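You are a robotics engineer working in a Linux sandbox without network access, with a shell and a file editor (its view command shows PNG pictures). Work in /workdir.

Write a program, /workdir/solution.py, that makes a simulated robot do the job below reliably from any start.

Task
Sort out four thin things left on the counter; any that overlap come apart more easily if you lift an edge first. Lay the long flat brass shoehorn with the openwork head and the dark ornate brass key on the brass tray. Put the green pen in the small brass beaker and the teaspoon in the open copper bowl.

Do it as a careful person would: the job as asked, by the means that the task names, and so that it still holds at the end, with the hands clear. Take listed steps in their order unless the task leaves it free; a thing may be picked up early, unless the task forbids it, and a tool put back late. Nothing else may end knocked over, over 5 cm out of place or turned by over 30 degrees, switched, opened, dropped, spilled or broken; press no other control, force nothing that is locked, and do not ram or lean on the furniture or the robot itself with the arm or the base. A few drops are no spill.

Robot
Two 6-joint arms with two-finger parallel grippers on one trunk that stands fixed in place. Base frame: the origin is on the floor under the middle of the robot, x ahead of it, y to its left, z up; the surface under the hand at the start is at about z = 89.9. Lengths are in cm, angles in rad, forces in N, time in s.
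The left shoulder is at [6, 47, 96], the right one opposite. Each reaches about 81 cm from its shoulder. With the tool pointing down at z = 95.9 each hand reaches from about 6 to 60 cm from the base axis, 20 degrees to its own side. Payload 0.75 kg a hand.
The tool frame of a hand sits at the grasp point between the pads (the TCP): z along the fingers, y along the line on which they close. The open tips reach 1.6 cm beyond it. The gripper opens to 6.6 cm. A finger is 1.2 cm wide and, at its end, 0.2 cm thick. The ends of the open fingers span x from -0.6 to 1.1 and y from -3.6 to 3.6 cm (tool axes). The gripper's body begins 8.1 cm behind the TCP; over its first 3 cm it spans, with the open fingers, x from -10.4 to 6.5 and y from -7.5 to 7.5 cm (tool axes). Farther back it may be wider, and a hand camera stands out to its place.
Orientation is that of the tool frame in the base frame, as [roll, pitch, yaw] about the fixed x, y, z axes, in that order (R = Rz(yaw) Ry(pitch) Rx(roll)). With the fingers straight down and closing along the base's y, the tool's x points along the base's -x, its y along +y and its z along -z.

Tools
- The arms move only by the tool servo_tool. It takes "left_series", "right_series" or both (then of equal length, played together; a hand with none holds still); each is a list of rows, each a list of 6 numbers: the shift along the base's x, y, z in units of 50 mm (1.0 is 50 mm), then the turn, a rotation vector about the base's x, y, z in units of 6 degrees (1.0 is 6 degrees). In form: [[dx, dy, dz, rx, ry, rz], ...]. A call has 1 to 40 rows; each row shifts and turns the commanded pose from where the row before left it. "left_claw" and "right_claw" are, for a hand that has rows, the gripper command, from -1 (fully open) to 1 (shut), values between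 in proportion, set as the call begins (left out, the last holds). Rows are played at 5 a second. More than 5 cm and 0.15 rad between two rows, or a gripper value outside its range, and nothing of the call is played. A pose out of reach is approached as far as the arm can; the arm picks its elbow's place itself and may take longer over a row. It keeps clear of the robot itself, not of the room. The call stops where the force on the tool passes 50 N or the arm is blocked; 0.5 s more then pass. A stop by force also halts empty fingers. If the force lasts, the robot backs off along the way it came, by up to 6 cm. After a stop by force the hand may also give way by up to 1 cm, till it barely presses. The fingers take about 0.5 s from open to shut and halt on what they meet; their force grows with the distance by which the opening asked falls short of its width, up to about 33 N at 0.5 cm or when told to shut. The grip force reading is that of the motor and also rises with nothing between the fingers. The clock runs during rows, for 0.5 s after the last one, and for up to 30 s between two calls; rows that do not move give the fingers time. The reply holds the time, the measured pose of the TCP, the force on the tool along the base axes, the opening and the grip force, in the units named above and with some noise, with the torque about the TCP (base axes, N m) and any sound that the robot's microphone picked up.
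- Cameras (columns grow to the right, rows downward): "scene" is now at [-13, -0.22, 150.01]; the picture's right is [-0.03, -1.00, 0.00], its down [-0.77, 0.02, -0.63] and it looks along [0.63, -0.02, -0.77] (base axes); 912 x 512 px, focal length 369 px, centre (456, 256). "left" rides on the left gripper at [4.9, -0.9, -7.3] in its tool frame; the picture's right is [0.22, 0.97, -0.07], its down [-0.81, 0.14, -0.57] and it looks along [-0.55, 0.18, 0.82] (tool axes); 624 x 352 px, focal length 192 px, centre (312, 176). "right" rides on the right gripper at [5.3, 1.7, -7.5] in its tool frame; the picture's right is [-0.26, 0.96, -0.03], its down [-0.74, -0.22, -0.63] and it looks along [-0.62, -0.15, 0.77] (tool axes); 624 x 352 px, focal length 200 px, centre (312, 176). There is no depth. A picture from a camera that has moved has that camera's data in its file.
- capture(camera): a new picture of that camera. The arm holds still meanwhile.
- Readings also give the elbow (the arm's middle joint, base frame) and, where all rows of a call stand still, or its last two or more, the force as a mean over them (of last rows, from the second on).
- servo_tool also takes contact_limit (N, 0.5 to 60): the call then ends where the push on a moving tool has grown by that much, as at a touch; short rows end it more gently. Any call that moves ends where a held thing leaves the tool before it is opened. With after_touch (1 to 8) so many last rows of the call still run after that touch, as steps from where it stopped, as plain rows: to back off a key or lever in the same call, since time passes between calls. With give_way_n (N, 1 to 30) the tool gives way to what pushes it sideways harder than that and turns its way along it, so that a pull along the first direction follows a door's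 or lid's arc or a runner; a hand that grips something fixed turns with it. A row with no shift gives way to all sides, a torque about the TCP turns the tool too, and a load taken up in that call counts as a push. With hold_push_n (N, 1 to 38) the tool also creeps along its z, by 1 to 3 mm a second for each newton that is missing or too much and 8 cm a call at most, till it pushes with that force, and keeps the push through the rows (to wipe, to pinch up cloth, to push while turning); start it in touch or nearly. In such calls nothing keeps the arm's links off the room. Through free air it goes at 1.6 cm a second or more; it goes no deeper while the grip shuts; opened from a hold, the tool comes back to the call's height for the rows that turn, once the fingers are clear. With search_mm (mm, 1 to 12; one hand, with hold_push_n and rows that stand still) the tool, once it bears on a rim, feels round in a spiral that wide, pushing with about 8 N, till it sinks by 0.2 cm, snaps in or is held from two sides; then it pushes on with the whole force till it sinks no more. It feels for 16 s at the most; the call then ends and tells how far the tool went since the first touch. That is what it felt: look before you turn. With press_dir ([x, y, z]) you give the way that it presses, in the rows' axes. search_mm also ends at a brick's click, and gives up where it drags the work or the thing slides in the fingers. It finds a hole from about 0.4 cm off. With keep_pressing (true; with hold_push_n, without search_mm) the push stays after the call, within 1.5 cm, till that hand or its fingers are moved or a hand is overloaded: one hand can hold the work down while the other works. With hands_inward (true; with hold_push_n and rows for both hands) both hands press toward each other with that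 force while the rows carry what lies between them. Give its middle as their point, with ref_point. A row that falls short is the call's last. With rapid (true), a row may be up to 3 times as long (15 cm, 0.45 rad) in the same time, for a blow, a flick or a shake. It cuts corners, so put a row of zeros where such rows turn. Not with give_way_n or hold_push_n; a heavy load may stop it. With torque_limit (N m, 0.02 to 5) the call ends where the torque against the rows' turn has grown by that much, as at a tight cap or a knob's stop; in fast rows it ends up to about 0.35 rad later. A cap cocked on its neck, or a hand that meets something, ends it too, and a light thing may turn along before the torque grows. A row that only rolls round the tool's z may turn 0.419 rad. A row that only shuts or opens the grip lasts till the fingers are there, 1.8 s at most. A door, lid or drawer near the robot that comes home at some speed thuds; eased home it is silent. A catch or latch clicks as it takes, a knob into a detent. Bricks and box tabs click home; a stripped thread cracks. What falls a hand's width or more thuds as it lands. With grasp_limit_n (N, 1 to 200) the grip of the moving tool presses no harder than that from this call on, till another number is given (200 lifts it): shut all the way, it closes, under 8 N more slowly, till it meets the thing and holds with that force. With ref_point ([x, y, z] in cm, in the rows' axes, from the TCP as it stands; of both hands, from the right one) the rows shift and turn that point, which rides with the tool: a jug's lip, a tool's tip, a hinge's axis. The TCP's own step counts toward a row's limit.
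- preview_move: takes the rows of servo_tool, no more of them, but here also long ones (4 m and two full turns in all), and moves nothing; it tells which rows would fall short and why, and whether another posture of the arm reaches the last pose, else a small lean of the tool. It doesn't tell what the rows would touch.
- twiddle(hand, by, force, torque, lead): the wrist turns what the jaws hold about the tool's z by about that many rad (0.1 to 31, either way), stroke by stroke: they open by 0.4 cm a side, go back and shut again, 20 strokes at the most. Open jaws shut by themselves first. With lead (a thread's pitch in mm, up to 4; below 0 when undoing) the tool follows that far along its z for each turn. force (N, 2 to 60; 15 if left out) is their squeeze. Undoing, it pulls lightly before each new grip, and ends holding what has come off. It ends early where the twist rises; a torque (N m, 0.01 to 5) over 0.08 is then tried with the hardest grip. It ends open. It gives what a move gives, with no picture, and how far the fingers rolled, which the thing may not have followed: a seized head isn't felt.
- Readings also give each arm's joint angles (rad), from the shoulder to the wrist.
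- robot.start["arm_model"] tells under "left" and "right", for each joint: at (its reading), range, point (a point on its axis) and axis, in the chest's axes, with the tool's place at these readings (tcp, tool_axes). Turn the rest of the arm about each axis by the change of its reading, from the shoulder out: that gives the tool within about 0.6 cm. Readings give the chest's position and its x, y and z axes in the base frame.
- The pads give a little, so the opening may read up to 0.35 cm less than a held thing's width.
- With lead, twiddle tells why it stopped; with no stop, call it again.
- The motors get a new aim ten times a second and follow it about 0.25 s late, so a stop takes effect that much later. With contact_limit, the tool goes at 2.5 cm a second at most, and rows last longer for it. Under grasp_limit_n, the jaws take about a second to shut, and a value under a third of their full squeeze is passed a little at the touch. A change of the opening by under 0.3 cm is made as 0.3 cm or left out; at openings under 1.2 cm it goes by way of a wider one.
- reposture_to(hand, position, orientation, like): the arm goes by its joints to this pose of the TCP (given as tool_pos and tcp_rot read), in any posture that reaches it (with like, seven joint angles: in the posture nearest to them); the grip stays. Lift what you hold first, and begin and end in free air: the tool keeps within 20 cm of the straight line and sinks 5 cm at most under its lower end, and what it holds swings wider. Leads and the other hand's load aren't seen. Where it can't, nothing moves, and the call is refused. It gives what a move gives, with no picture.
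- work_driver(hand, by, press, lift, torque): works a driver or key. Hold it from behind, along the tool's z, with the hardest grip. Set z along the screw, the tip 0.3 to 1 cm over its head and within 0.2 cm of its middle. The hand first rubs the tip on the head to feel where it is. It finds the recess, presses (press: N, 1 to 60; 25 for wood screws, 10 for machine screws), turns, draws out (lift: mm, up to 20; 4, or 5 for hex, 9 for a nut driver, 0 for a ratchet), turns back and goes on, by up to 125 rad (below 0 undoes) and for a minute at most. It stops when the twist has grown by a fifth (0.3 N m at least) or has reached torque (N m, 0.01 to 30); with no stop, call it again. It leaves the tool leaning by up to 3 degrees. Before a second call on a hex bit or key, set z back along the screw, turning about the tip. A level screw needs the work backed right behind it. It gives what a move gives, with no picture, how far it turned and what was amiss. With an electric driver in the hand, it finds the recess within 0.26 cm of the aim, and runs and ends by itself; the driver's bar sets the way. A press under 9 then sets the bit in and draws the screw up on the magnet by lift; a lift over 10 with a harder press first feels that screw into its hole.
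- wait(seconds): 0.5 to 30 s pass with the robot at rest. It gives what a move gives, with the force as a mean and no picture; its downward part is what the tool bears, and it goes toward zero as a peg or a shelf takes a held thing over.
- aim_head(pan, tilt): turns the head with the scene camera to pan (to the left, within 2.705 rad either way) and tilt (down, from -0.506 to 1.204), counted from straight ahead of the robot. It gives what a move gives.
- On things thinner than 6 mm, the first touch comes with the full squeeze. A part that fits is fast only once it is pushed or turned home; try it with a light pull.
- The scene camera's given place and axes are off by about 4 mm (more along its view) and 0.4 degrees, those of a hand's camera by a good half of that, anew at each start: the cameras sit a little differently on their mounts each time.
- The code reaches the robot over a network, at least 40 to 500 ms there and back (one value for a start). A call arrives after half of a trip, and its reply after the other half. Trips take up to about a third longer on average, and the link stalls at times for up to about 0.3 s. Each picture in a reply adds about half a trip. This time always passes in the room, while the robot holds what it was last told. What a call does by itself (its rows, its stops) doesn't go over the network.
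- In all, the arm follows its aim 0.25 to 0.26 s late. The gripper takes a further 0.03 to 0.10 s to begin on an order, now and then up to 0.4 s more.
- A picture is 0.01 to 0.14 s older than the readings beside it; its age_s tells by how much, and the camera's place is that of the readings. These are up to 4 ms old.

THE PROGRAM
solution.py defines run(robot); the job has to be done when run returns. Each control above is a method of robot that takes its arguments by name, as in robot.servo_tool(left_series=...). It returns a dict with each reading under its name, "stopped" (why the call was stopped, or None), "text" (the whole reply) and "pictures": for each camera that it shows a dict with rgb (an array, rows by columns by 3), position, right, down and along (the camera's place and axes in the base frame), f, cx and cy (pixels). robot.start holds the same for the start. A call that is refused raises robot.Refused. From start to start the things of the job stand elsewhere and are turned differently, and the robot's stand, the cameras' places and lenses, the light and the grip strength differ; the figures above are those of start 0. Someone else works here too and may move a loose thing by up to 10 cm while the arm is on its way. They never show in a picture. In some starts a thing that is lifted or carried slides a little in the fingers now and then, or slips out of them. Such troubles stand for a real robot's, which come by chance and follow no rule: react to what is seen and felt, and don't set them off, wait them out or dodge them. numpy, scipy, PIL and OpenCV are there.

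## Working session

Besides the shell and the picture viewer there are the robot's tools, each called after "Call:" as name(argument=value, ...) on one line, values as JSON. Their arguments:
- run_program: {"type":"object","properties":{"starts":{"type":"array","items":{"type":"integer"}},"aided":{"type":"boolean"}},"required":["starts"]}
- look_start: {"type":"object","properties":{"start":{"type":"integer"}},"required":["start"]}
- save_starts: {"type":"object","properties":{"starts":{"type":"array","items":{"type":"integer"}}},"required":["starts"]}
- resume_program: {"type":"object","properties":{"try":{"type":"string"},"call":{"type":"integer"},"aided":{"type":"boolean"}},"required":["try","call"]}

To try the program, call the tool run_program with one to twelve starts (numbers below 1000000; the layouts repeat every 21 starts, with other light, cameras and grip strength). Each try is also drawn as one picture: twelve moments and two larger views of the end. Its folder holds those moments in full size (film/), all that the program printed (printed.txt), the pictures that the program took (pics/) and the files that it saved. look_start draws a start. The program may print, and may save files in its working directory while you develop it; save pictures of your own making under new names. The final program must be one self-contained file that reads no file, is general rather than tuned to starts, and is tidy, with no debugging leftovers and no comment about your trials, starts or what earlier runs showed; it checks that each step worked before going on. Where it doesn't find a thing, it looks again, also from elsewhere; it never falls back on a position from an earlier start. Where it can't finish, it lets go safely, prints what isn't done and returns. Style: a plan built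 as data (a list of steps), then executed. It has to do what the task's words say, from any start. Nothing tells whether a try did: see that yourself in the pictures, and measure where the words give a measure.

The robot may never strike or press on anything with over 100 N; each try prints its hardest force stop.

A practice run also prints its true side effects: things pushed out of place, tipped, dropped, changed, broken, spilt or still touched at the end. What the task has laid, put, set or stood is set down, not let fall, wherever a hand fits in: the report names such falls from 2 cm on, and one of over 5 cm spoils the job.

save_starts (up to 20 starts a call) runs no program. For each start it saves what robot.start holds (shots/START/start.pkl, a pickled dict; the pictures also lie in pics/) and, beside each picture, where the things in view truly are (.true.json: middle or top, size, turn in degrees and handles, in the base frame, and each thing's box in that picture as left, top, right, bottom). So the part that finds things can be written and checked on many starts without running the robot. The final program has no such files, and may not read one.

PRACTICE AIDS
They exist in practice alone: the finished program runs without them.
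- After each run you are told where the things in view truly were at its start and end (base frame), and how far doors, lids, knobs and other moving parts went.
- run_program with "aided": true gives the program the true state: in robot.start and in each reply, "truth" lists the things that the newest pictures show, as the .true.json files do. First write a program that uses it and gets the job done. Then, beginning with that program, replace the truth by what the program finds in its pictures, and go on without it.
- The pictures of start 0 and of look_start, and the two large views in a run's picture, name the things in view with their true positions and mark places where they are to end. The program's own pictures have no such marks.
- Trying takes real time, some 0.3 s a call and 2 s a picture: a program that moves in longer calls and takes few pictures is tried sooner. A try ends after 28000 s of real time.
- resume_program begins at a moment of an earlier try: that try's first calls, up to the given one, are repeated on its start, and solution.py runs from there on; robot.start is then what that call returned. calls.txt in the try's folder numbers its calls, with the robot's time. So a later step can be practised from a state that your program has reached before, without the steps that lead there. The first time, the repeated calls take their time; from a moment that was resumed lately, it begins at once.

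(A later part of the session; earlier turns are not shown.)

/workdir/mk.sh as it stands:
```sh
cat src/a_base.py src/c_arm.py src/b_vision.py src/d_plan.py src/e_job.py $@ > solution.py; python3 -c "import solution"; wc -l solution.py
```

```bash
cd /workdir; ls runs/030_start220 runs/030_start220/pics | head -40; sed -n 1,140p runs/030_start220/calls.txt | cut -c1-220
```

```text
runs/030_start220:
calls.txt
film
film.png
pics
printed.txt
solution.py

runs/030_start220/pics:
000_left.json
000_left.png
000_right.json
000_right.png
000_scene.json
000_scene.png
005_scene.json
005_scene.png
028_scene.json
028_scene.png
031_scene.json
031_scene.png
032_right.json
032_right.png
034_right.json
034_right.png
037_right.json
037_right.png
047_right.json
047_right.png
058_scene.json
058_scene.png
061_scene.json
061_scene.png
062_right.json
062_right.png
064_right.json
064_right.png
065_right.json
065_right.png
080_right.json
1 4.4 s servo_tool
2 9.0 s servo_tool
3 10.3 s aim_head
4 10.6 s capture
5 24.4 s servo_tool
6 26.3 s servo_tool
7 28.3 s servo_tool
8 29.8 s servo_tool
9 30.9 s servo_tool
10 32.0 s servo_tool
11 33.1 s servo_tool
12 34.3 s servo_tool
13 35.4 s servo_tool
14 36.5 s servo_tool
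15 37.6 s servo_tool
16 38.7 s servo_tool
17 39.9 s servo_tool
18 41.6 s servo_tool
19 43.3 s servo_tool
20 45.4 s servo_tool
21 49.8 s servo_tool
22 50.0 s capture
23 64.5 s servo_tool
24 64.7 s capture
25 65.6 s capture
26 68.7 s servo_tool
27 68.9 s capture
28 71.0 s servo_tool
29 71.2 s capture
30 73.0 s servo_tool
31 74.3 s servo_tool
32 75.4 s servo_tool
33 76.5 s servo_tool
34 77.7 s servo_tool
35 78.8 s servo_tool
36 80.0 s servo_tool
37 81.1 s servo_tool
38 81.3 s capture
39 83.7 s servo_tool
40 86.2 s servo_tool
41 87.9 s servo_tool
42 89.6 s servo_tool
43 91.4 s servo_tool
44 93.5 s servo_tool
45 97.4 s servo_tool
46 97.6 s capture
47 111.1 s servo_tool
48 111.4 s capture
49 112.0 s capture
50 115.1 s servo_tool
51 115.3 s capture
52 116.0 s capture
53 117.6 s servo_tool
54 118.9 s servo_tool
55 120.0 s servo_tool
56 121.3 s servo_tool
57 122.5 s servo_tool
58 123.6 s servo_tool
59 124.7 s servo_tool
60 125.9 s servo_tool
61 127.0 s servo_tool
62 128.1 s servo_tool
63 129.2 s servo_tool
64 130.3 s servo_tool
65 130.6 s capture
66 132.9 s servo_tool
67 134.7 s servo_tool
68 136.4 s servo_tool
69 140.6 s servo_tool
70 141.8 s servo_tool
71 142.0 s capture
72 144.7 s servo_tool
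73 146.0 s servo_tool
74 147.3 s servo_tool
75 148.7 s servo_tool
76 149.8 s servo_tool
77 150.9 s servo_tool
78 152.1 s servo_tool
79 153.2 s servo_tool
80 153.4 s capture
81 155.8 s servo_tool
82 157.6 s servo_tool
83 159.4 s servo_tool
84 161.5 s servo_tool
85 165.2 s servo_tool
86 165.4 s capture
87 179.3 s servo_tool
88 179.6 s capture
89 180.1 s capture
90 182.9 s servo_tool
91 183.1 s capture
92 185.1 s servo_tool
93 186.4 s servo_tool
94 186.7 s capture
95 188.1 s servo_tool
96 189.4 s servo_tool
97 190.6 s servo_tool
98 191.7 s servo_tool
99 192.8 s servo_tool
100 193.9 s servo_tool
101 195.1 s servo_tool
102 196.2 s servo_tool
103 196.4 s capture
104 198.6 s servo_tool
105 200.3 s servo_tool
106 201.7 s servo_tool
107 203.4 s servo_tool
108 205.2 s servo_tool
109 206.9 s servo_tool
110 209.1 s servo_tool
111 213.2 s servo_tool
112 213.5 s capture
113 226.8 s servo_tool
114 227.0 s capture
115 227.5 s capture
116 230.3 s servo_tool
117 230.5 s capture
118 232.6 s servo_tool
119 233.7 s servo_tool
120 234.8 s servo_tool
121 235.1 s capture
122 236.7 s servo_tool
123 237.8 s servo_tool
124 238.9 s servo_tool
125 240.0 s servo_tool
126 241.2 s servo_tool
127 242.4 s servo_tool
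128 243.5 s servo_tool
129 244.6 s servo_tool
130 244.9 s capture
131 247.0 s servo_tool
132 249.3 s servo_tool
133 251.1 s servo_tool
134 252.8 s servo_tool
135 254.5 s servo_tool
136 256.6 s servo_tool
137 261.2 s servo_tool
138 261.4 s capture
139 275.2 s servo_tool
140 275.5 s capture
```

View /workdir/runs/030_start220/film.png

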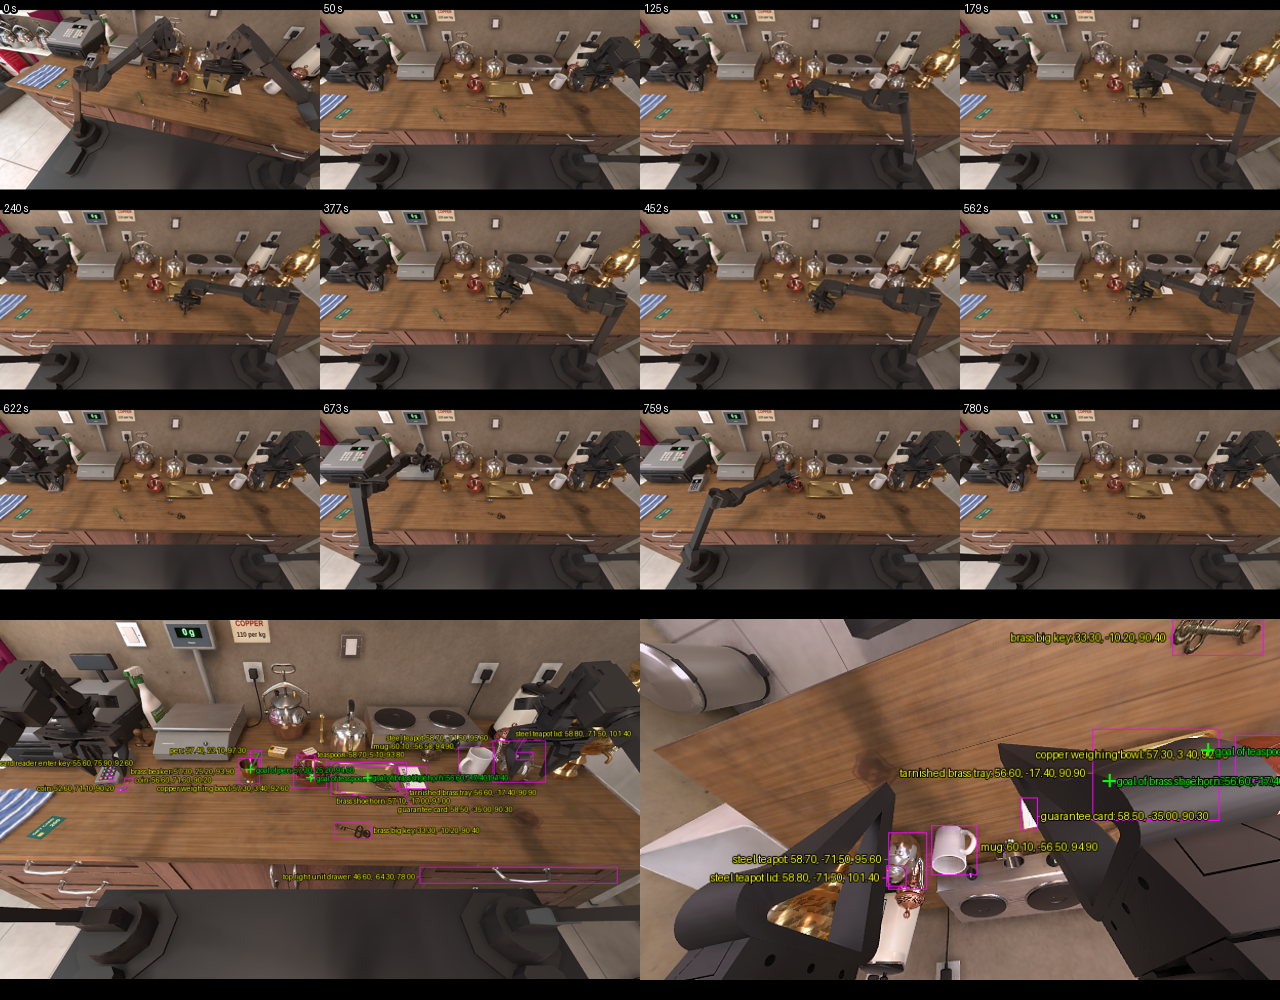

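```bash
cd /workdir && ls runs/030_start220/pics | grep right.png | tr '\n' ' '; cat src/z_spy.py | head -80; cat src/z_resume.py
```

```text
000_right.png 032_right.png 034_right.png 037_right.png 047_right.png 062_right.png 064_right.png 065_right.png 080_right.png 109_right.png 111_right.png 114_right.png 124_right.png 139_right.png 141_right.png 145_right.png 155_right.png 168_right.png 170_right.png 174_right.png 184_right.png 196_right.png 198_right.png 202_right.png 212_right.png 226_right.png 228_right.png 232_right.png 241_right.png 255_right.png 257_right.png 260_right.png 270_right.png 284_right.png 286_right.png 290_right.png 299_right.png 313_right.png 315_right.png 319_right.png 328_right.png 342_right.png 344_right.png 346_right.png 358_right.png 

# ================= development only
import pickle, traceback, time as _time
np.set_printoptions(precision=2, suppress=True, linewidth=200)
NAMES={'brass big key':'key','brass shoehorn':'shoehorn','pen':'pen','teaspoon':'teaspoon','brass beaker':'beaker','copper weighing bowl':'bowl','tarnished brass tray':'tray'}
LOG=[]
TRUTH={}
def note(tag,**k): LOG.append(('note',tag,k))
class Spy:
    def __init__(s,robot):
        s._r=robot; s.start=robot.start; s.Refused=robot.Refused; s._log('start',{},robot.start)
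    def _log(s,name,k,r):
        q=dict(r); q['pictures']={c:{**p,'rgb':cv2.imencode('.png',p['rgb'])[1]} for c,p in r['pictures'].items()}
        for t in r.get('truth',[]):
            if t['name'] in NAMES: TRUTH[NAMES[t['name']]]=t
        LOG.append((name,k,q))
    def __getattr__(s,name):
        def f(**k):
            r=getattr(s._r,name)(**k); s._log(name,k,r); return r
        return f
def _wrap(name):
    f=getattr(Job,name)
    def state(j,a):
        r=j.route
        return dict(args=[x for x in a if isinstance(x,(str,bool,float))],level=j.world.level,poses=dict(j.world.poses),filled=set(j.world.filled),held=j.held,off=j.scene_offset.copy(),
                    route=r and dict(cost=r.cost,side=r.arm.side,gx=r.grip.x,grasp=r.grasp,place=r.place,spot=r.spot,sag=r.arm.sag))
    def g(j,*a,**k):
        note('>'+name,**state(j,a))
        try: r=f(j,*a,**k)
        except Setback as e: note('!'+name,why=str(e),**state(j,a)); raise
        note('<'+name,**state(j,a))
        if name=='check_hold' or name=='has_moved' and k.get('lowered'): j.robot.capture(camera=j.route.arm.side)
        return r
    setattr(Job,name,g)
if 'Job' in globals():
    for _n in('survey','straddle','take','bring','let_go','park','sight','has_moved','check_hold','line_up'): _wrap(_n)
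    def _wv(name):
        f=getattr(View,name)
        def g(v,*a,**k):
            m=f(v,*a,**k); note('='+name,name=a[0],score=m.score,pose=m.pose); return m
        setattr(View,name,g)
    for _n in('find','find_on_tray','find_in_vessel','find_close','find_around','find_held'):
        if hasattr(View,_n): _wv(_n)
_run=run
def run(robot):
    try: _run(Spy(robot))
    except Exception: print(traceback.format_exc())
    finally: pickle.dump(LOG,open('log.pkl','wb'))


# ================= development only: makes up what a resumed start lacks
_run2=run
def run(robot):
    s=robot.start
    print('start keys',[k for k in ('arm_model','chest position') if k in s],list(s['pictures']))
    for c in('left','right','scene'):
        if c not in s['pictures']: s['pictures'][c]=robot.capture(camera=c)['pictures'][c]
    s.setdefault('arm_model',{h:{'point':[0,[6.01,y,0.02]]} for h,y in(('left',47),('right',-47))})
    _run2(robot)
```

```bash
cd /workdir && python - <<'E'
import cv2,numpy as np
ims=[]
for n in [47,124,155,184,212,241,270,299,328,358]:
    im=cv2.imread(f'runs/030_start220/pics/{n:03d}_right.png'); im=cv2.resize(im[20:260,120:500],None,fx=1.3,fy=1.3); cv2.putText(im,str(n),(5,20),0,0.7,(0,255,255),2); ims.append(im)
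ims+= [ims[0]*0]*2
cv2.imwrite('tmp/z.png',np.vstack([np.hstack(ims[i:i+3]) for i in range(0,12,3)]))
E
cat trace.py | head -60
```

```text
from dev import *
import sys
run=sys.argv[1];t0,t1=map(float,sys.argv[2:4]);names=sys.argv[4:]
L=loadlog(run);n=-1
for name,k,r in L:
    if name=='note': continue
    n+=1
    if name!='servo_tool' or not t0<=r['time']<=t1: continue
    h='left' if 'left_series' in k else 'right';rows=np.array(k[h+'_series'])
    print(n,r['time'],h[0],len(rows),rows.sum(0)[:3]*5,r[h+'_tool_pos'],'F',r[h+'_wrist_force'][2],'w',r[h+'_gripper_width'],[(t['centre'],t['yaw'],t['tilt']) for m in names for t in r.get('truth',[]) if NAMES.get(t['name'])==m],*[l for l in r['text'].split('\n') if not l.startswith(('left_','right_','chest','head','time',h+' joints','truth'))])
```

View /workdir/tmp/z.png

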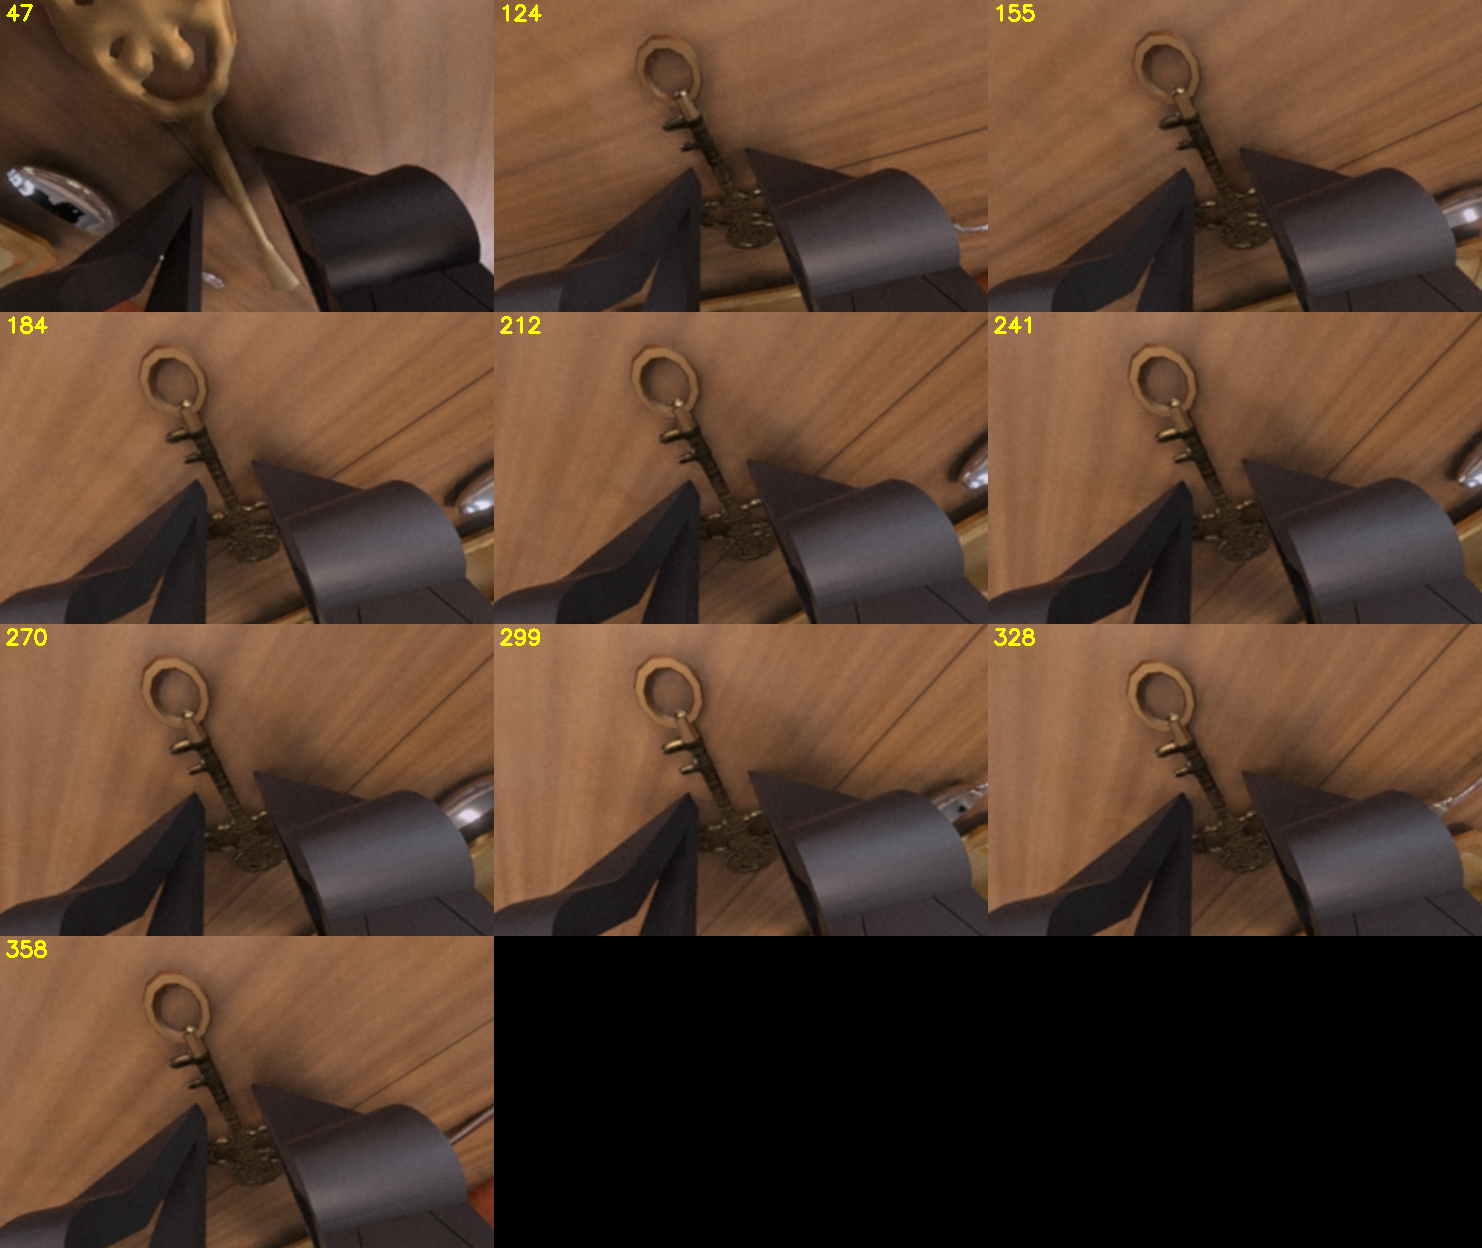

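```bash
cd /workdir && cp solution.py solution_v30.py && rm -rf src_v30 && cp -r src src_v30 && sh mk.sh src/z_spy.py
```

```text
1211 solution.py
```

Call:
run_program(starts=[220,228,260], aided=true)

```text
start 220: the program ran to its end; ended at 691 s after 379 calls; force stops 0; side effects: none; picture: runs/031_start220/film.png
truly, at the start (base frame, cm): brass big key middle [38.2, -15.1, 90.4], turned -91.0 degrees; tarnished brass tray middle [56.8, -17.5, 90.9], turned -91.0 degrees; teaspoon middle [45.2, -1.7, 90.8], turned -91.0 degrees; copper weighing bowl middle [57.3, 3.4, 92.6], turned 59.0 degrees; brass shoehorn middle [38.9, -2.8, 90.4], turned -11.0 degrees; pen middle [33.7, 25.6, 90.6], turned -140.0 degrees; brass beaker middle [57.3, 25.2, 93.9], turned 54.0 degrees
truly, at the end (base frame, cm): brass big key middle [52.7, -13.7, 90.7], turned -12.0 degrees; tarnished brass tray middle [56.8, -17.5, 90.9], turned -91.0 degrees; teaspoon middle [58.8, 1.7, 93.8], turned 123.0 degrees; copper weighing bowl middle [57.3, 3.4, 92.6], turned 59.0 degrees; brass shoehorn middle [56.2, -18.0, 91.2], turned -27.0 degrees; pen middle [57.3, 23.1, 97.3], turned 78.0 degrees; brass beaker middle [57.3, 25.2, 93.9], turned 54.0 degrees; mug middle [60.1, -56.5, 94.9], turned 109.0 degrees; guarantee card middle [58.5, -35.0, 90.3], turned -1.0 degrees; steel teapot lid middle [58.8, -71.5, 101.4], turned 29.0 degrees; coin middle [52.6, 71.1, 90.2], turned -91.0 degrees; steel teapot middle [58.7, -71.5, 95.6], turned 29.0 degrees; coin middle [56.6, 71.6, 90.2], turned 89.0 degrees; card reader enter key middle [55.6, 75.9, 92.6], slid to -0.0 (shut 0.0, open 0.2); top right unit drawer middle [46.6, -64.3, 78.0], slid to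 0.0 (shut 0.0, open 47.5)
truly, parts that move: top right unit drawer slides from 0 (shut) to 475 (open) mm: 0 at the start, 0 to 0 on the way, 0 at the end; card reader enter key slides from 0 (shut) to 2 (open) mm: -0 at the start, -0 to -0 on the way, -0 at the end; counter kettle bail turns from 0 (shut) to 70 (open) degrees: 0 at the start, 0 to 0 on the way, 0 at the end; right stock cupboard door turns from 0 (shut) to 108 (open) degrees: 0 at the start, 0 to 0 on the way, 0 at the end; left hot plate heat dial turns from 210 (shut) to 0 (open) degrees: 210 at the start, 210 to 210 on the way, 210 at the end; shop scale tare button slides from 0 (shut) to 2 (open) mm: -0 at the start, -0 to -0 on the way, -0 at the end; left stock cupboard door turns from 0 (shut) to 108 (open) degrees: 0 at the start, 0 to 0 on the way, 0 at the end; counter pressure cooker yoke turns from 0 (shut) to 70 (open) degrees: 0 at the start, 0 to 0 on the way, 0 at the end
The key: stopped in row 5 (right hand): the held thing left the tool; the commanded pose is now the measured one
The key: stopped in row 4 (right hand): the held thing left the tool; the commanded pose is now the measured one
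The key: it is not where it was seen
The pen: stopped in row 5 (left hand): the held thing left the tool; the commanded pose is now the measured one
The pen: stopped in row 8 (left hand): the held thing left the tool; the commanded pose is now the measured one
The pen: stopped in row 5 (left hand): the held thing left the tool; the commanded pose is now the measured one
The teaspoon: a pose was out of reach
Done: shoehorn to the tray
Done: key to the tray
Done: pen to the beaker
Done: teaspoon to the bowl

start 228: the program ran to its end; ended at 360 s after 192 calls; force stops 0; side effects: none; picture: runs/031_start228/film.png
truly, at the start (base frame, cm): brass big key middle [46.3, -26.2, 91.2], turned -84.0 degrees; tarnished brass tray middle [65.1, -26.2, 91.7], turned -84.0 degrees; teaspoon middle [51.5, -12.1, 91.7], turned -84.0 degrees; copper weighing bowl middle [61.7, -3.4, 93.5], turned 150.0 degrees; brass shoehorn middle [45.4, -14.0, 91.2], turned -4.0 degrees; pen middle [38.1, 6.6, 91.5], turned 30.0 degrees; brass beaker middle [51.2, 11.0, 94.7], turned -93.0 degrees; coin middle [49.4, 61.1, 91.1], turned -84.0 degrees; gift card middle [30.0, 72.5, 91.0], turned -4.0 degrees; card reader enter key middle [51.8, 66.2, 93.4], slid to -0.0 (shut 0.0, open 0.2); coin middle [53.3, 62.1, 91.1], turned -84.0 degrees; card reader cancel key middle [50.9, 69.4, 93.4], slid to -0.0 (shut 0.0, open 0.2); card reader five key middle [54.5, 68.7, 94.0], slid to -0.0 (shut 0.0, open 0.2); card reader middle [58.5, 69.7, 93.6], turned -76.0 degrees
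truly, at the end (base frame, cm): brass big key middle [63.3, -31.2, 91.5], turned -155.0 degrees; tarnished brass tray middle [65.1, -26.2, 91.7], turned -84.0 degrees; teaspoon middle [63.1, -1.9, 94.6], turned -143.0 degrees; copper weighing bowl middle [61.7, -3.4, 93.5], turned 150.0 degrees; brass shoehorn middle [65.8, -27.3, 92.1], turned -147.0 degrees; pen middle [51.3, 8.9, 98.0], turned 87.0 degrees; brass beaker middle [51.3, 10.9, 94.7], turned -93.0 degrees; coin middle [49.4, 61.1, 91.1], turned -84.0 degrees; gift card middle [30.0, 72.5, 91.0], turned -4.0 degrees; card reader enter key middle [51.8, 66.2, 93.4], slid to -0.0 (shut 0.0, open 0.2); coin middle [53.3, 62.1, 91.1], turned -84.0 degrees; card reader cancel key middle [50.9, 69.4, 93.4], slid to -0.0 (shut 0.0, open 0.2); card reader five key middle [54.5, 68.7, 94.0], slid to -0.0 (shut 0.0, open 0.2); card reader middle [58.5, 69.7, 93.6], turned -76.0 degrees
truly, parts that move: card reader enter key slides from 0 (shut) to 2 (open) mm: -0 at the start, -0 to -0 on the way, -0 at the end; card reader cancel key slides from 0 (shut) to 2 (open) mm: -0 at the start, -0 to -0 on the way, -0 at the end; card reader five key slides from 0 (shut) to 2 (open) mm: -0 at the start, -0 to -0 on the way, -0 at the end; right stock cupboard door turns from 0 (shut) to 108 (open) degrees: 0 at the start, 0 to 0 on the way, 0 at the end; counter kettle bail turns from 0 (shut) to 70 (open) degrees: 0 at the start, 0 to 0 on the way, 0 at the end; left hot plate heat dial turns from 210 (shut) to 0 (open) degrees: 210 at the start, 210 to 210 on the way, 210 at the end; left stock cupboard door turns from 0 (shut) to 108 (open) degrees: 0 at the start, 0 to 0 on the way, 0 at the end; shop scale tare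 button slides from 0 (shut) to 2 (open) mm: -0 at the start, -0 to -0 on the way, -0 at the end
Done: shoehorn to the tray
Done: key to the tray
Done: pen to the beaker
Done: teaspoon to the bowl

start 260: the program ran to its end; ended at 347 s after 186 calls; force stops 0; side effects: none; picture: runs/031_start260/film.png
truly, at the start (base frame, cm): brass big key middle [48.7, -27.6, 90.7], turned -83.0 degrees; tarnished brass tray middle [67.5, -27.4, 91.2], turned -83.0 degrees; teaspoon middle [53.9, -13.4, 91.1], turned -83.0 degrees; copper weighing bowl middle [60.2, -4.5, 92.9], turned -86.0 degrees; brass shoehorn middle [47.8, -15.3, 90.7], turned -3.0 degrees; pen middle [33.5, -6.0, 90.9], turned 84.0 degrees; brass beaker middle [66.3, 6.1, 94.2], turned 121.0 degrees; gift card middle [31.9, 71.1, 90.5], turned -3.0 degrees; coin middle [51.3, 59.8, 90.5], turned -83.0 degrees; card reader enter key middle [53.7, 64.9, 92.9], slid to -0.0 (shut 0.0, open 0.2); coin middle [55.3, 60.7, 90.5], turned -83.0 degrees; card reader cancel key middle [52.9, 68.1, 92.9], slid to -0.0 (shut 0.0, open 0.2); card reader five key middle [56.4, 67.3, 93.5], slid to -0.0 (shut 0.0, open 0.2)
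truly, at the end (base frame, cm): brass big key middle [64.5, -32.1, 91.0], turned -159.0 degrees; tarnished brass tray middle [67.4, -27.4, 91.2], turned -83.0 degrees; teaspoon middle [61.3, -2.8, 94.0], turned -119.0 degrees; copper weighing bowl middle [60.2, -4.5, 92.9], turned -86.0 degrees; brass shoehorn middle [67.8, -27.8, 91.2], turned -143.0 degrees; pen middle [65.8, 4.0, 97.5], turned -104.0 degrees; brass beaker middle [66.3, 6.1, 94.2], turned 121.0 degrees; coin middle [51.3, 59.8, 90.5], turned -83.0 degrees; gift card middle [31.9, 71.1, 90.5], turned -3.0 degrees; card reader enter key middle [53.7, 64.9, 92.9], slid to -0.0 (shut 0.0, open 0.2); coin middle [55.3, 60.7, 90.5], turned -83.0 degrees; card reader cancel key middle [52.9, 68.1, 92.9], slid to -0.0 (shut 0.0, open 0.2); card reader five key middle [56.4, 67.3, 93.5], slid to -0.0 (shut 0.0, open 0.2)
truly, parts that move: card reader enter key slides from 0 (shut) to 2 (open) mm: -0 at the start, -0 to -0 on the way, -0 at the end; card reader cancel key slides from 0 (shut) to 2 (open) mm: -0 at the start, -0 to -0 on the way, -0 at the end; card reader five key slides from 0 (shut) to 2 (open) mm: -0 at the start, -0 to -0 on the way, -0 at the end; right stock cupboard door turns from 0 (shut) to 108 (open) degrees: 0 at the start, 0 to 0 on the way, 0 at the end; counter kettle bail turns from 0 (shut) to 70 (open) degrees: -0 at the start, -0 to -0 on the way, -0 at the end; left hot plate heat dial turns from 210 (shut) to 0 (open) degrees: 210 at the start, 210 to 210 on the way, 210 at the end; counter clamp spindle slides from 0 (shut) to 16 (open) mm: -0 at the start, -0 to -0 on the way, -0 at the end; counter pressure cooker yoke turns from 0 (shut) to 70 (open) degrees: 0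 at the start, 0 to 0 on the way, 0 at the end
Done: shoehorn to the tray
Done: key to the tray
Done: pen to the beaker
Done: teaspoon to the bowl
```

```bash
cd /workdir && python rep.py 31.220 2>&1 | cut -c1-200 | head -120
```

```text
== 31.220
 #4 t10  co.53 be.60 bo.59 tr.66 pe.64A.13T.04 te.63A.06T.15 ke.59 sh.63A.40T.16 ke.58A.10T.15  lev -0.10 [-0.18  0.22]
 #22 t50  co.54 be.57 bo.58 tr.66 pe.63A.63T.04 te.62A.62T.16 ke.59 sh.62A.62T.14 ke.59A.59T.13  lev 0.17 [-0.49  0.1 ]
   shoehorn r>tray c0.5 g1.7 l-7 c-1 s+1| 0.60 0.65 0.36 0.28 0.25 e[ 0.2 -0.1  0.1] w0.70 off[ 0.3 -0.7] m0.50/0.3 m0.45/0.1 down dz0.0 sag2.1 w0.70 err[-0.7 -0.6 -0.2] 
 #60 t112  co.54 be.57 bo.59 tr.62 pe.63A.63T.04 te.63A.63T.15 ke.60 sh.47A.35T.50 ke.60A.61T.15  lev 0.17 [-0.14 -0.55]
   key r>tray c0.8 g-0.5 l1 c-0 s-1| 0.60 0.68 0.39 0.37 0.33 e[-0.1 -0.1  0.1] !!!take t148 the held thing left the tool; the 
 #87 t160  co.54 be.58 bo.59 tr.63 pe.64A.64T.03 te.62A.62T.14 ke.61 sh.50A.34T.51 ke.61A.62T.15  lev 0.17 [-0.47 -0.12]
   key r>tray c0.8 g-0.5 l1 c1 s-1| 0.61 0.71 0.43 0.37 0.36 e[-0.1 -0.1 -0. ] w0.95 off[ 0.1 -0.4] !!!bring t198 the held thing left the tool; the 
 #116 t209  co.54 be.58 bo.58 tr.62 pe.64A.64T.03 te.62A.62T.15 ke.59 sh.48A.31T.49 ke.59A.59T.15  lev 0.17 [-0.38 -0.22]
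   key r>tray c0.9 g-0.5 l-0 c0 s+1| 0.54 0.65 0.13 !!!take t225 it is not where it was seen 
 #126 t235  co.54 be.58 bo.59 tr.60 pe.64A.64T.04 te.60A.61T.14 ke.59 sh.45A.33T.56 ke.59A.59T.12  lev 0.17 [-0.36 -0.24]
   key r>tray c0.8 g-0.5 l0 c2 s+1| 0.57 0.67 0.57 0.53 0.49 e[ 0.  -0.1 -0. ] w0.93 off[ 0.1 -0.3] m0.42/0.2 m0.32/0.5 down dz0.0 sag0.6 w0.90 err[-0.5  0.3 -0. ] 
 #163 t300  co.53 be.58 bo.59 tr.56 pe.63A.63T.04 te.62A.62T.10 ke.36 sh.46A.35T.50 ke.36A.38T.37  lev 0.17 [-0.38 -0.17]
   pen l>beaker c1.5 g-2.6 l9 c-0 s+1| 0.64 0.59 0.60 0.57 0.54 e[0.  0.1 0. ] !!!take t335 the held thing left the tool; the  
 #188 t345  co.54 be.60 bo.59 tr.56 pe.65A.66T.04 te.61A.61T.16 ke.37 sh.51A.35T.50 ke.37A.39T.37  lev 0.17 [-0.05 -0.28]
   pen l>beaker c1.5 g-2.6 l9 c0 s+1| 0.65 0.59 0.59 0.57 0.57 e[-0.2  0.  -0. ] w1.12 off[ 0.4 -0.2] !!!bring t383 the held thing left the tool; the  
 #216 t393  co.54 be.57 bo.59 tr.56 pe.65A.65T.04 te.62A.63T.19 ke.38 sh.46A.36T.53 ke.38A.40T.38  lev 0.17 [-0.04 -0.11]
   pen l>beaker c1.5 g-2.6 l9 c0 s+1| 0.65 0.57 0.60 0.57 0.56 e[-0.3 -0.  -0. ] !!!take t429 the held thing left the tool; the  
 #242 t439  co.53 be.56 bo.59 tr.57 pe.65A.66T.03 te.62A.62T.11 ke.37 sh.49A.34T.50 ke.37A.39T.38  lev 0.17 [0.12 0.18]
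   pen l>beaker c1.5 g-2.6 l9 c0 s+1| 0.66 0.57 0.57 0.58 0.57 e[-0.2 -0.  -0. ] w1.15 off[ 0.5 -0.2] pen[ 0.2 -0.3 -0.1] H0.28 H0.23 pen[ 0.4 -0.1  0.3] m0.59/0.2 m0.48/0.1 down dz-0.1 sag0.0 w1.15 e
 #290 t522  co.54 be.55 bo.59 tr.55 peV.10 pe.12A.06T.04 te.63A.63T.11 ke.35 sh.45A.37T.51 ke.35A.37T.36  lev 0.17 [0.06 0.19]
   teaspoon l>bowl c3.8 g-2.2 l-15 c8 s-1| 0.62 0.73 0.66 0.69 0.70 e[ 0.1  0.1 -0. ] w0.62 off[0.3 0.2] !!!bring t561 a pose was out of reach m0.35/54.7 m0.35/54.7 down dz-0.0 sag-0.1 w0.62  
 #333 t609  co.54 be.56 bo.60 tr.55 peV.05 pe.13A.13T.03 te.54A.55T.10 ke.37 sh.43A.34T.49 ke.37A.39T.37 peV.48 pe.20A.06T.15  lev 0.17 [-0.18  0.48]
   teaspoon l>bowl c0.9 g0.3 l5 c0 s-1| 0.57 0.66 0.66 0.57 0.55 e[-0.  0. -0.] w0.50 off[0.5 0.1] m0.54/0.2 m0.38/0.6 down dz0.1 sag-0.1 w0.50 err[-0.1  0.3  0. ] 
 #379 t690  co.53 be.57 bo.56 tr.57 peV.09 pe.12A.06T.03 teV.35 te.26A.18T.12 ke.38 sh.50A.38T.50 ke.38A.40T.38  lev 0.17 [0.19 0.61]
```

```bash
cd /workdir && python trace.py 31.220 132 152 key | cut -c1-260; python trace.py 31.220 186 200 key | cut -c1-260;  python trace.py 31.220 262 285 key | cut -c1-260; python trace.py 31.220 328 338 pen | cut -c1-260;python trace.py 31.220 372 385 pen | cut -c1-260; python trace.py 31.220 552 575 teaspoon | cut -c1-360
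```

```text
67 132.3 r 2 [ 0.1  -0.15 -0.3 ] [37.41, -14.71, 93.75] F 5.8 w 2.6 [([38.2, -15.1, 90.4], -91.0, 89)]
68 133.5 r 2 [ 0.04 -0.08 -0.3 ] [37.47, -14.76, 93.45] F 6.3 w 2.6 [([38.2, -15.1, 90.4], -91.0, 89)]
70 135.0 r 2 [-0.11 -0.09  0.  ] [37.29, -14.98, 93.01] F 5.1 w 2.6 [([38.2, -15.1, 90.4], -91.0, 89)]
71 136.1 r 2 [ 0.07  0.13 -0.3 ] [37.36, -14.93, 93.01] F 5.0 w 2.6 [([38.2, -15.1, 90.4], -91.0, 89)]
72 137.3 r 2 [-0.    0.08 -0.3 ] [37.42, -14.82, 92.82] F 5.6 w 2.6 [([38.2, -15.1, 90.4], -91.0, 89)]
73 138.4 r 2 [-0.06 -0.03 -0.3 ] [37.41, -14.87, 92.48] F 7.0 w 2.6 [([38.2, -15.1, 90.4], -91.0, 89)]
74 139.5 r 2 [-0.05  0.02 -0.3 ] [37.45, -14.82, 92.27] F 5.7 w 2.6 [([38.2, -15.1, 90.4], -91.0, 89)]
75 140.7 r 2 [-0.09 -0.03 -0.3 ] [37.33, -14.92, 91.93] F 6.6 w 2.6 [([38.2, -15.1, 90.4], -91.0, 89)]
76 141.8 r 2 [ 0.03  0.07 -0.3 ] [37.35, -14.89, 91.91] F 13.7 w 2.52 [([38.2, -15.1, 90.4], -91.0, 89)]
77 142.9 r 2 [ 0.01  0.04 -0.3 ] [37.35, -14.86, 91.9] F 18.6 w 2.48 [([38.2, -15.1, 90.4], -91.0, 89)]
79 145.3 r 4 [0. 0. 0.] [37.34, -14.63, 91.89] F 10.5 w 1.0 [([38.2, -14.5, 90.4], -97.0, 89)]
81 147.9 r 5 [0.21 0.21 4.62] [37.36, -14.58, 94.17] F 2.2 w 0.0 [([38.0, -14.9, 90.4], -108.0, 89)] stopped in row 5 (right hand): the held thing left the tool; the commanded pose is now the measured one
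82 150.0 r 4 [0. 0. 0.] [37.36, -14.58, 94.17] F 2.6 w 1.9 [([38.0, -14.9, 90.4], -108.0, 89)]
83 151.7 r 5 [0.  0.  3.5] [37.35, -14.6, 96.58] F -1.8 w 1.9 [([38.0, -14.9, 90.4], -108.0, 89)]
100 186.4 r 2 [-0.03  0.08 -0.3 ] [37.48, -14.69, 92.46] F 7.0 w 2.6 [([38.0, -14.9, 90.4], -108.0, 89)]
101 187.6 r 2 [-0.06 -0.01 -0.3 ] [37.42, -14.72, 92.14] F 6.9 w 2.6 [([38.0, -14.9, 90.4], -108.0, 89)]
102 188.7 r 2 [-0.    0.02 -0.3 ] [37.44, -14.7, 91.91] F 7.0 w 2.58 [([38.0, -14.9, 90.4], -108.0, 89)]
103 189.8 r 2 [-0.02  0.   -0.3 ] [37.47, -14.66, 91.89] F 17.8 w 2.48 [([38.0, -14.9, 90.4], -108.0, 89)]
104 190.9 r 2 [-0.05 -0.04 -0.3 ] [37.47, -14.64, 91.87] F 21.0 w 2.42 [([38.0, -14.9, 90.4], -108.0, 89)]
106 193.3 r 4 [0. 0. 0.] [37.55, -14.32, 91.87] F 15.9 w 0.97 [([38.3, -14.4, 90.4], -115.0, 89)]
108 195.4 r 5 [0.25 0.26 5.1 ] [37.46, -14.51, 94.48] F -1.7 w 0.95 [([38.1, -14.4, 92.5], -116.0, 67)]
110 197.5 r 25 [15.05  0.44  1.92] [38.47, -14.48, 96.16] F 2.1 w 0.0 [([36.2, -18.6, 90.4], 163.0, 89)] stopped in row 4 (right hand): the held thing left the tool; the commanded pose is now the measured one
111 199.2 r 4 [0. 0. 0.] [38.47, -14.48, 96.16] F 3.6 w 1.9 [([36.2, -18.6, 90.4], 163.0, 89)]
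140 262.1 r 2 [-0.05  0.02 -0.3 ] [38.28, -25.93, 92.26] F 6.5 w 2.6 [([38.4, -27.1, 90.4], 166.0, 89)]
141 263.2 r 2 [ 0.01  0.05 -0.3 ] [38.35, -25.91, 92.05] F 6.7 w 2.6 [([38.4, -27.1, 90.4], 166.0, 89)]
142 264.3 r 2 [-0.06  0.03 -0.3 ] [38.33, -25.91, 91.85] F 11.0 w 2.6 [([38.4, -27.1, 90.4], 166.0, 89)]
143 265.4 r 2 [-0.04  0.03 -0.3 ] [38.36, -25.91, 91.84] F 19.8 w 2.65 [([38.4, -27.1, 90.4], 166.0, 89)]
144 266.6 r 2 [-0.07  0.03 -0.3 ] [38.36, -25.92, 91.84] F 22.6 w 2.65 [([38.4, -27.1, 90.4], 166.0, 89)]
146 268.9 r 4 [0. 0. 0.] [38.14, -25.59, 91.82] F 15.7 w 0.95 [([38.1, -26.6, 90.4], 155.0, 89)]
148 271.0 r 5 [0.36 0.24 5.19] [38.43, -25.48, 94.65] F -1.4 w 0.93 [([38.6, -26.3, 92.8], 157.0, 66)]
150 279.2 r 36 [14.03 11.14  1.45] [52.41, -14.48, 96.98] F -7.5 w 0.93 [([52.8, -13.7, 95.2], -11.0, 65)]
151 280.6 r 3 [ 0.03 -0.1  -0.71] [52.5, -14.42, 96.47] F 6.9 w 0.93 [([52.9, -13.6, 94.7], -10.0, 65)]
154 284.1 r 7 [-0.06 -0.16 -2.5 ] [52.34, -14.56, 93.12] F 4.8 w 0.9 [([52.7, -13.7, 91.7], -11.0, 80)]
177 328.2 l 2 [ 0.03 -0.09 -0.3 ] [36.0, 27.15, 91.91] F 6.4 w 2.98 [([33.7, 25.6, 90.6], -140.0, 0)]
178 329.4 l 2 [-0.1  -0.04 -0.3 ] [36.03, 27.13, 91.86] F 15.8 w 3.05 [([33.7, 25.6, 90.6], -140.0, 0)]
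179 330.5 l 2 [-0.13 -0.02 -0.3 ] [36.02, 27.13, 91.87] F 21.3 w 3.05 [([33.7, 25.6, 90.6], -140.0, 0)]
181 332.7 l 4 [0. 0. 0.] [35.76, 27.36, 91.85] F 16.3 w 1.1 [([33.7, 25.6, 90.6], -139.0, 1)]
183 335.2 l 5 [ 0.29 -0.17  4.31] [35.86, 26.88, 94.44] F 0.4 w 0.0 [([33.6, 25.7, 90.5], -141.0, 54)] stopped in row 5 (left hand): the held thing left the tool; the commanded pose is now the measured one
184 336.9 l 4 [0. 0. 0.] [35.87, 26.89, 94.44] F 1.5 w 2.2 [([33.6, 25.7, 90.5], -141.0, 54)]
202 372.7 l 2 [-0.02 -0.02 -0.3 ] [35.69, 27.3, 92.24] F 6.2 w 2.95 [([33.6, 25.7, 90.5], -141.0, 54)]
203 373.9 l 2 [-0.02  0.01 -0.3 ] [35.65, 27.36, 91.89] F 7.6 w 2.98 [([33.6, 25.7, 90.5], -141.0, 54)]
204 375.0 l 2 [ 0.02 -0.05 -0.3 ] [35.67, 27.34, 91.89] F 12.1 w 3.02 [([33.6, 25.7, 90.5], -141.0, 54)]
205 376.1 l 2 [-0.   -0.03 -0.3 ] [35.7, 27.32, 91.88] F 18.1 w 3.08 [([33.6, 25.7, 90.5], -141.0, 54)]
207 378.3 l 4 [0. 0. 0.] [35.68, 27.38, 91.86] F 14.8 w 1.12 [([33.7, 25.6, 90.5], -139.0, 53)]
209 380.4 l 5 [ 0.33 -0.19  4.63] [35.85, 27.06, 94.86] F -2.4 w 1.12 [([34.0, 25.3, 93.4], -140.0, 58)]
211 383.4 l 40 [17.42 -1.48 18.34] [36.16, 26.79, 107.5] F 1.6 w 0.0 [([34.7, 24.7, 90.5], -143.0, 54)] stopped in row 8 (left hand): the held thing left the tool; the commanded pose is now the measured one
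305 552.6 l 2 [-0.08  0.03 -0.3 ] [44.89, 0.61, 92.17] F 16.3 w 2.62 [([45.2, -1.7, 90.8], -91.0, 0)]
307 554.9 l 4 [0. 0. 0.] [44.77, 0.59, 92.04] F 2.8 w 0.62 [([45.0, -1.7, 90.9], -91.0, 0)]
309 557.1 l 5 [ 0.11 -0.13  4.05] [44.81, 0.64, 92.6] F -8.2 w 0.62 [([45.0, -1.7, 91.4], -91.0, 1)]
310 558.9 l 5 [-0.02  0.02  2.44] [44.91, 0.58, 95.25] F -1.9 w 0.62 [([45.1, -1.8, 94.1], -91.0, 3)]
312 561.2 l 27 [13.33  5.49  8.16] [43.89, 1.77, 107.97] F -3.3 w 0.62 [([44.2, -0.7, 106.9], -91.0, 6)] left hand out of reach, approached as far as the arm can: row 6 (row 6: the arm is stretched; short by 0.9 cm and 0.0 rad)
313 565.7 l 19 [  1.94   9.46 -12.8 ] [45.92, 11.23, 94.74] F -0.1 w 0.62 [([44.1, 10.0, 93.5], -154.0, 1)]
314 566.9 l 2 [-0.09  0.    0.43] [45.85, 11.34, 94.75] F 0.2 w 0.62 [([44.0, 10.1, 93.5], -154.0, 1)]
316 569.0 l 5 [-0.02 -0.11 -1.8 ] [45.77, 11.43, 93.21] F 3.5 w 0.62 [([43.9, 10.2, 91.8], -154.0, 6)]
317 570.3 l 3 [ 0.06 -0.2  -0.73] [45.76, 11.28, 92.71] F 5.2 w 0.62 [([43.9, 10.1, 91.3], -154.0, 6)]
318 571.4 l 2 [ 0.07 -0.05 -0.38] [45.86, 11.22, 92.69] F 4.5 w 0.62 [([44.0, 10.0, 91.3], -154.0, 5)]
319 572.5 l 2 [-0.03  0.01 -0.36] [45.89, 11.14, 92.59] F 4.9 w 0.62 [([44.0, 10.0, 91.2], -154.0, 5)]
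320 573.7 l 2 [-0.06  0.09 -0.3 ] [45.78, 11.2, 92.15] F 7.8 w 0.62 [([43.9, 10.0, 90.9], -155.0, 7)]
```

```bash
cd /workdir && for d in runs/0*_start*; do n=$(grep -c "left the tool" $d/printed.txt 2>/dev/null); if [ "${n:-0}" -gt 0 ]; then echo -n "$d: "; grep "left the tool" $d/printed.txt | sed -E 's/stopped in row ([0-9]+).*/r\1/' | cut -c1-30 | tr '\n' ' '; echo; fi; done; ls -d runs/0*_start* | wc -l
```

```text
runs/005_start1:   setback r6   setback r6   setback r6   setback r4 
runs/005_start4:   setback r14   setback r6 
runs/008_start1:      r5      r5      r5      r3 
runs/009_start2: The key, attempt 1: r2 The teaspoon, attempt 1: r5 
runs/010_start7: The teaspoon, attempt 1: r6 
runs/012_start4: The pen, attempt 1: r1 
runs/013_start19: The pen: r5 
runs/014_start40: The key: r4 
runs/015_start45: The shoehorn: r5 The shoehorn: r1 
runs/015_start46: The key: r11 
runs/015_start49: The key: r4 
runs/015_start50: The key: r1 
runs/021_start49: The key: r6 
runs/022_start22: The key: r5 The teaspoon: r7 
runs/023_start43: The pen: r6 
runs/023_start58: The key: r7 The key: r3 
runs/024_start190: The key: r5 
runs/024_start191: The shoehorn: r5 The key: r2 
runs/024_start205: The shoehorn: r5 
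runs/025_start195: The shoehorn: r5 
runs/025_start77: The teaspoon: r1 
runs/026_start212: The key: r4 
runs/026_start218: The shoehorn: r11 
runs/026_start219: The pen: r8 
runs/027_start232: The shoehorn: r4 
runs/027_start236: The shoehorn: r5 The shoehorn: r8 
runs/027_start238: The shoehorn: r5 The shoehorn: r5 The shoehorn: r4 
runs/029_start218: Taking the hands clear: r5 
runs/030_start220: The shoehorn: r5 The key: r3 The key: r5 The key: r5 The key: r5 The key: r6 The key: r5 The key: r6 The key: r6 The key: r5 
runs/030_start225: The key: r5 
runs/030_start260: The key: r5 
runs/031_start220: The key: r5 The key: r4 The pen: r5 The pen: r8 The pen: r5 
124
```

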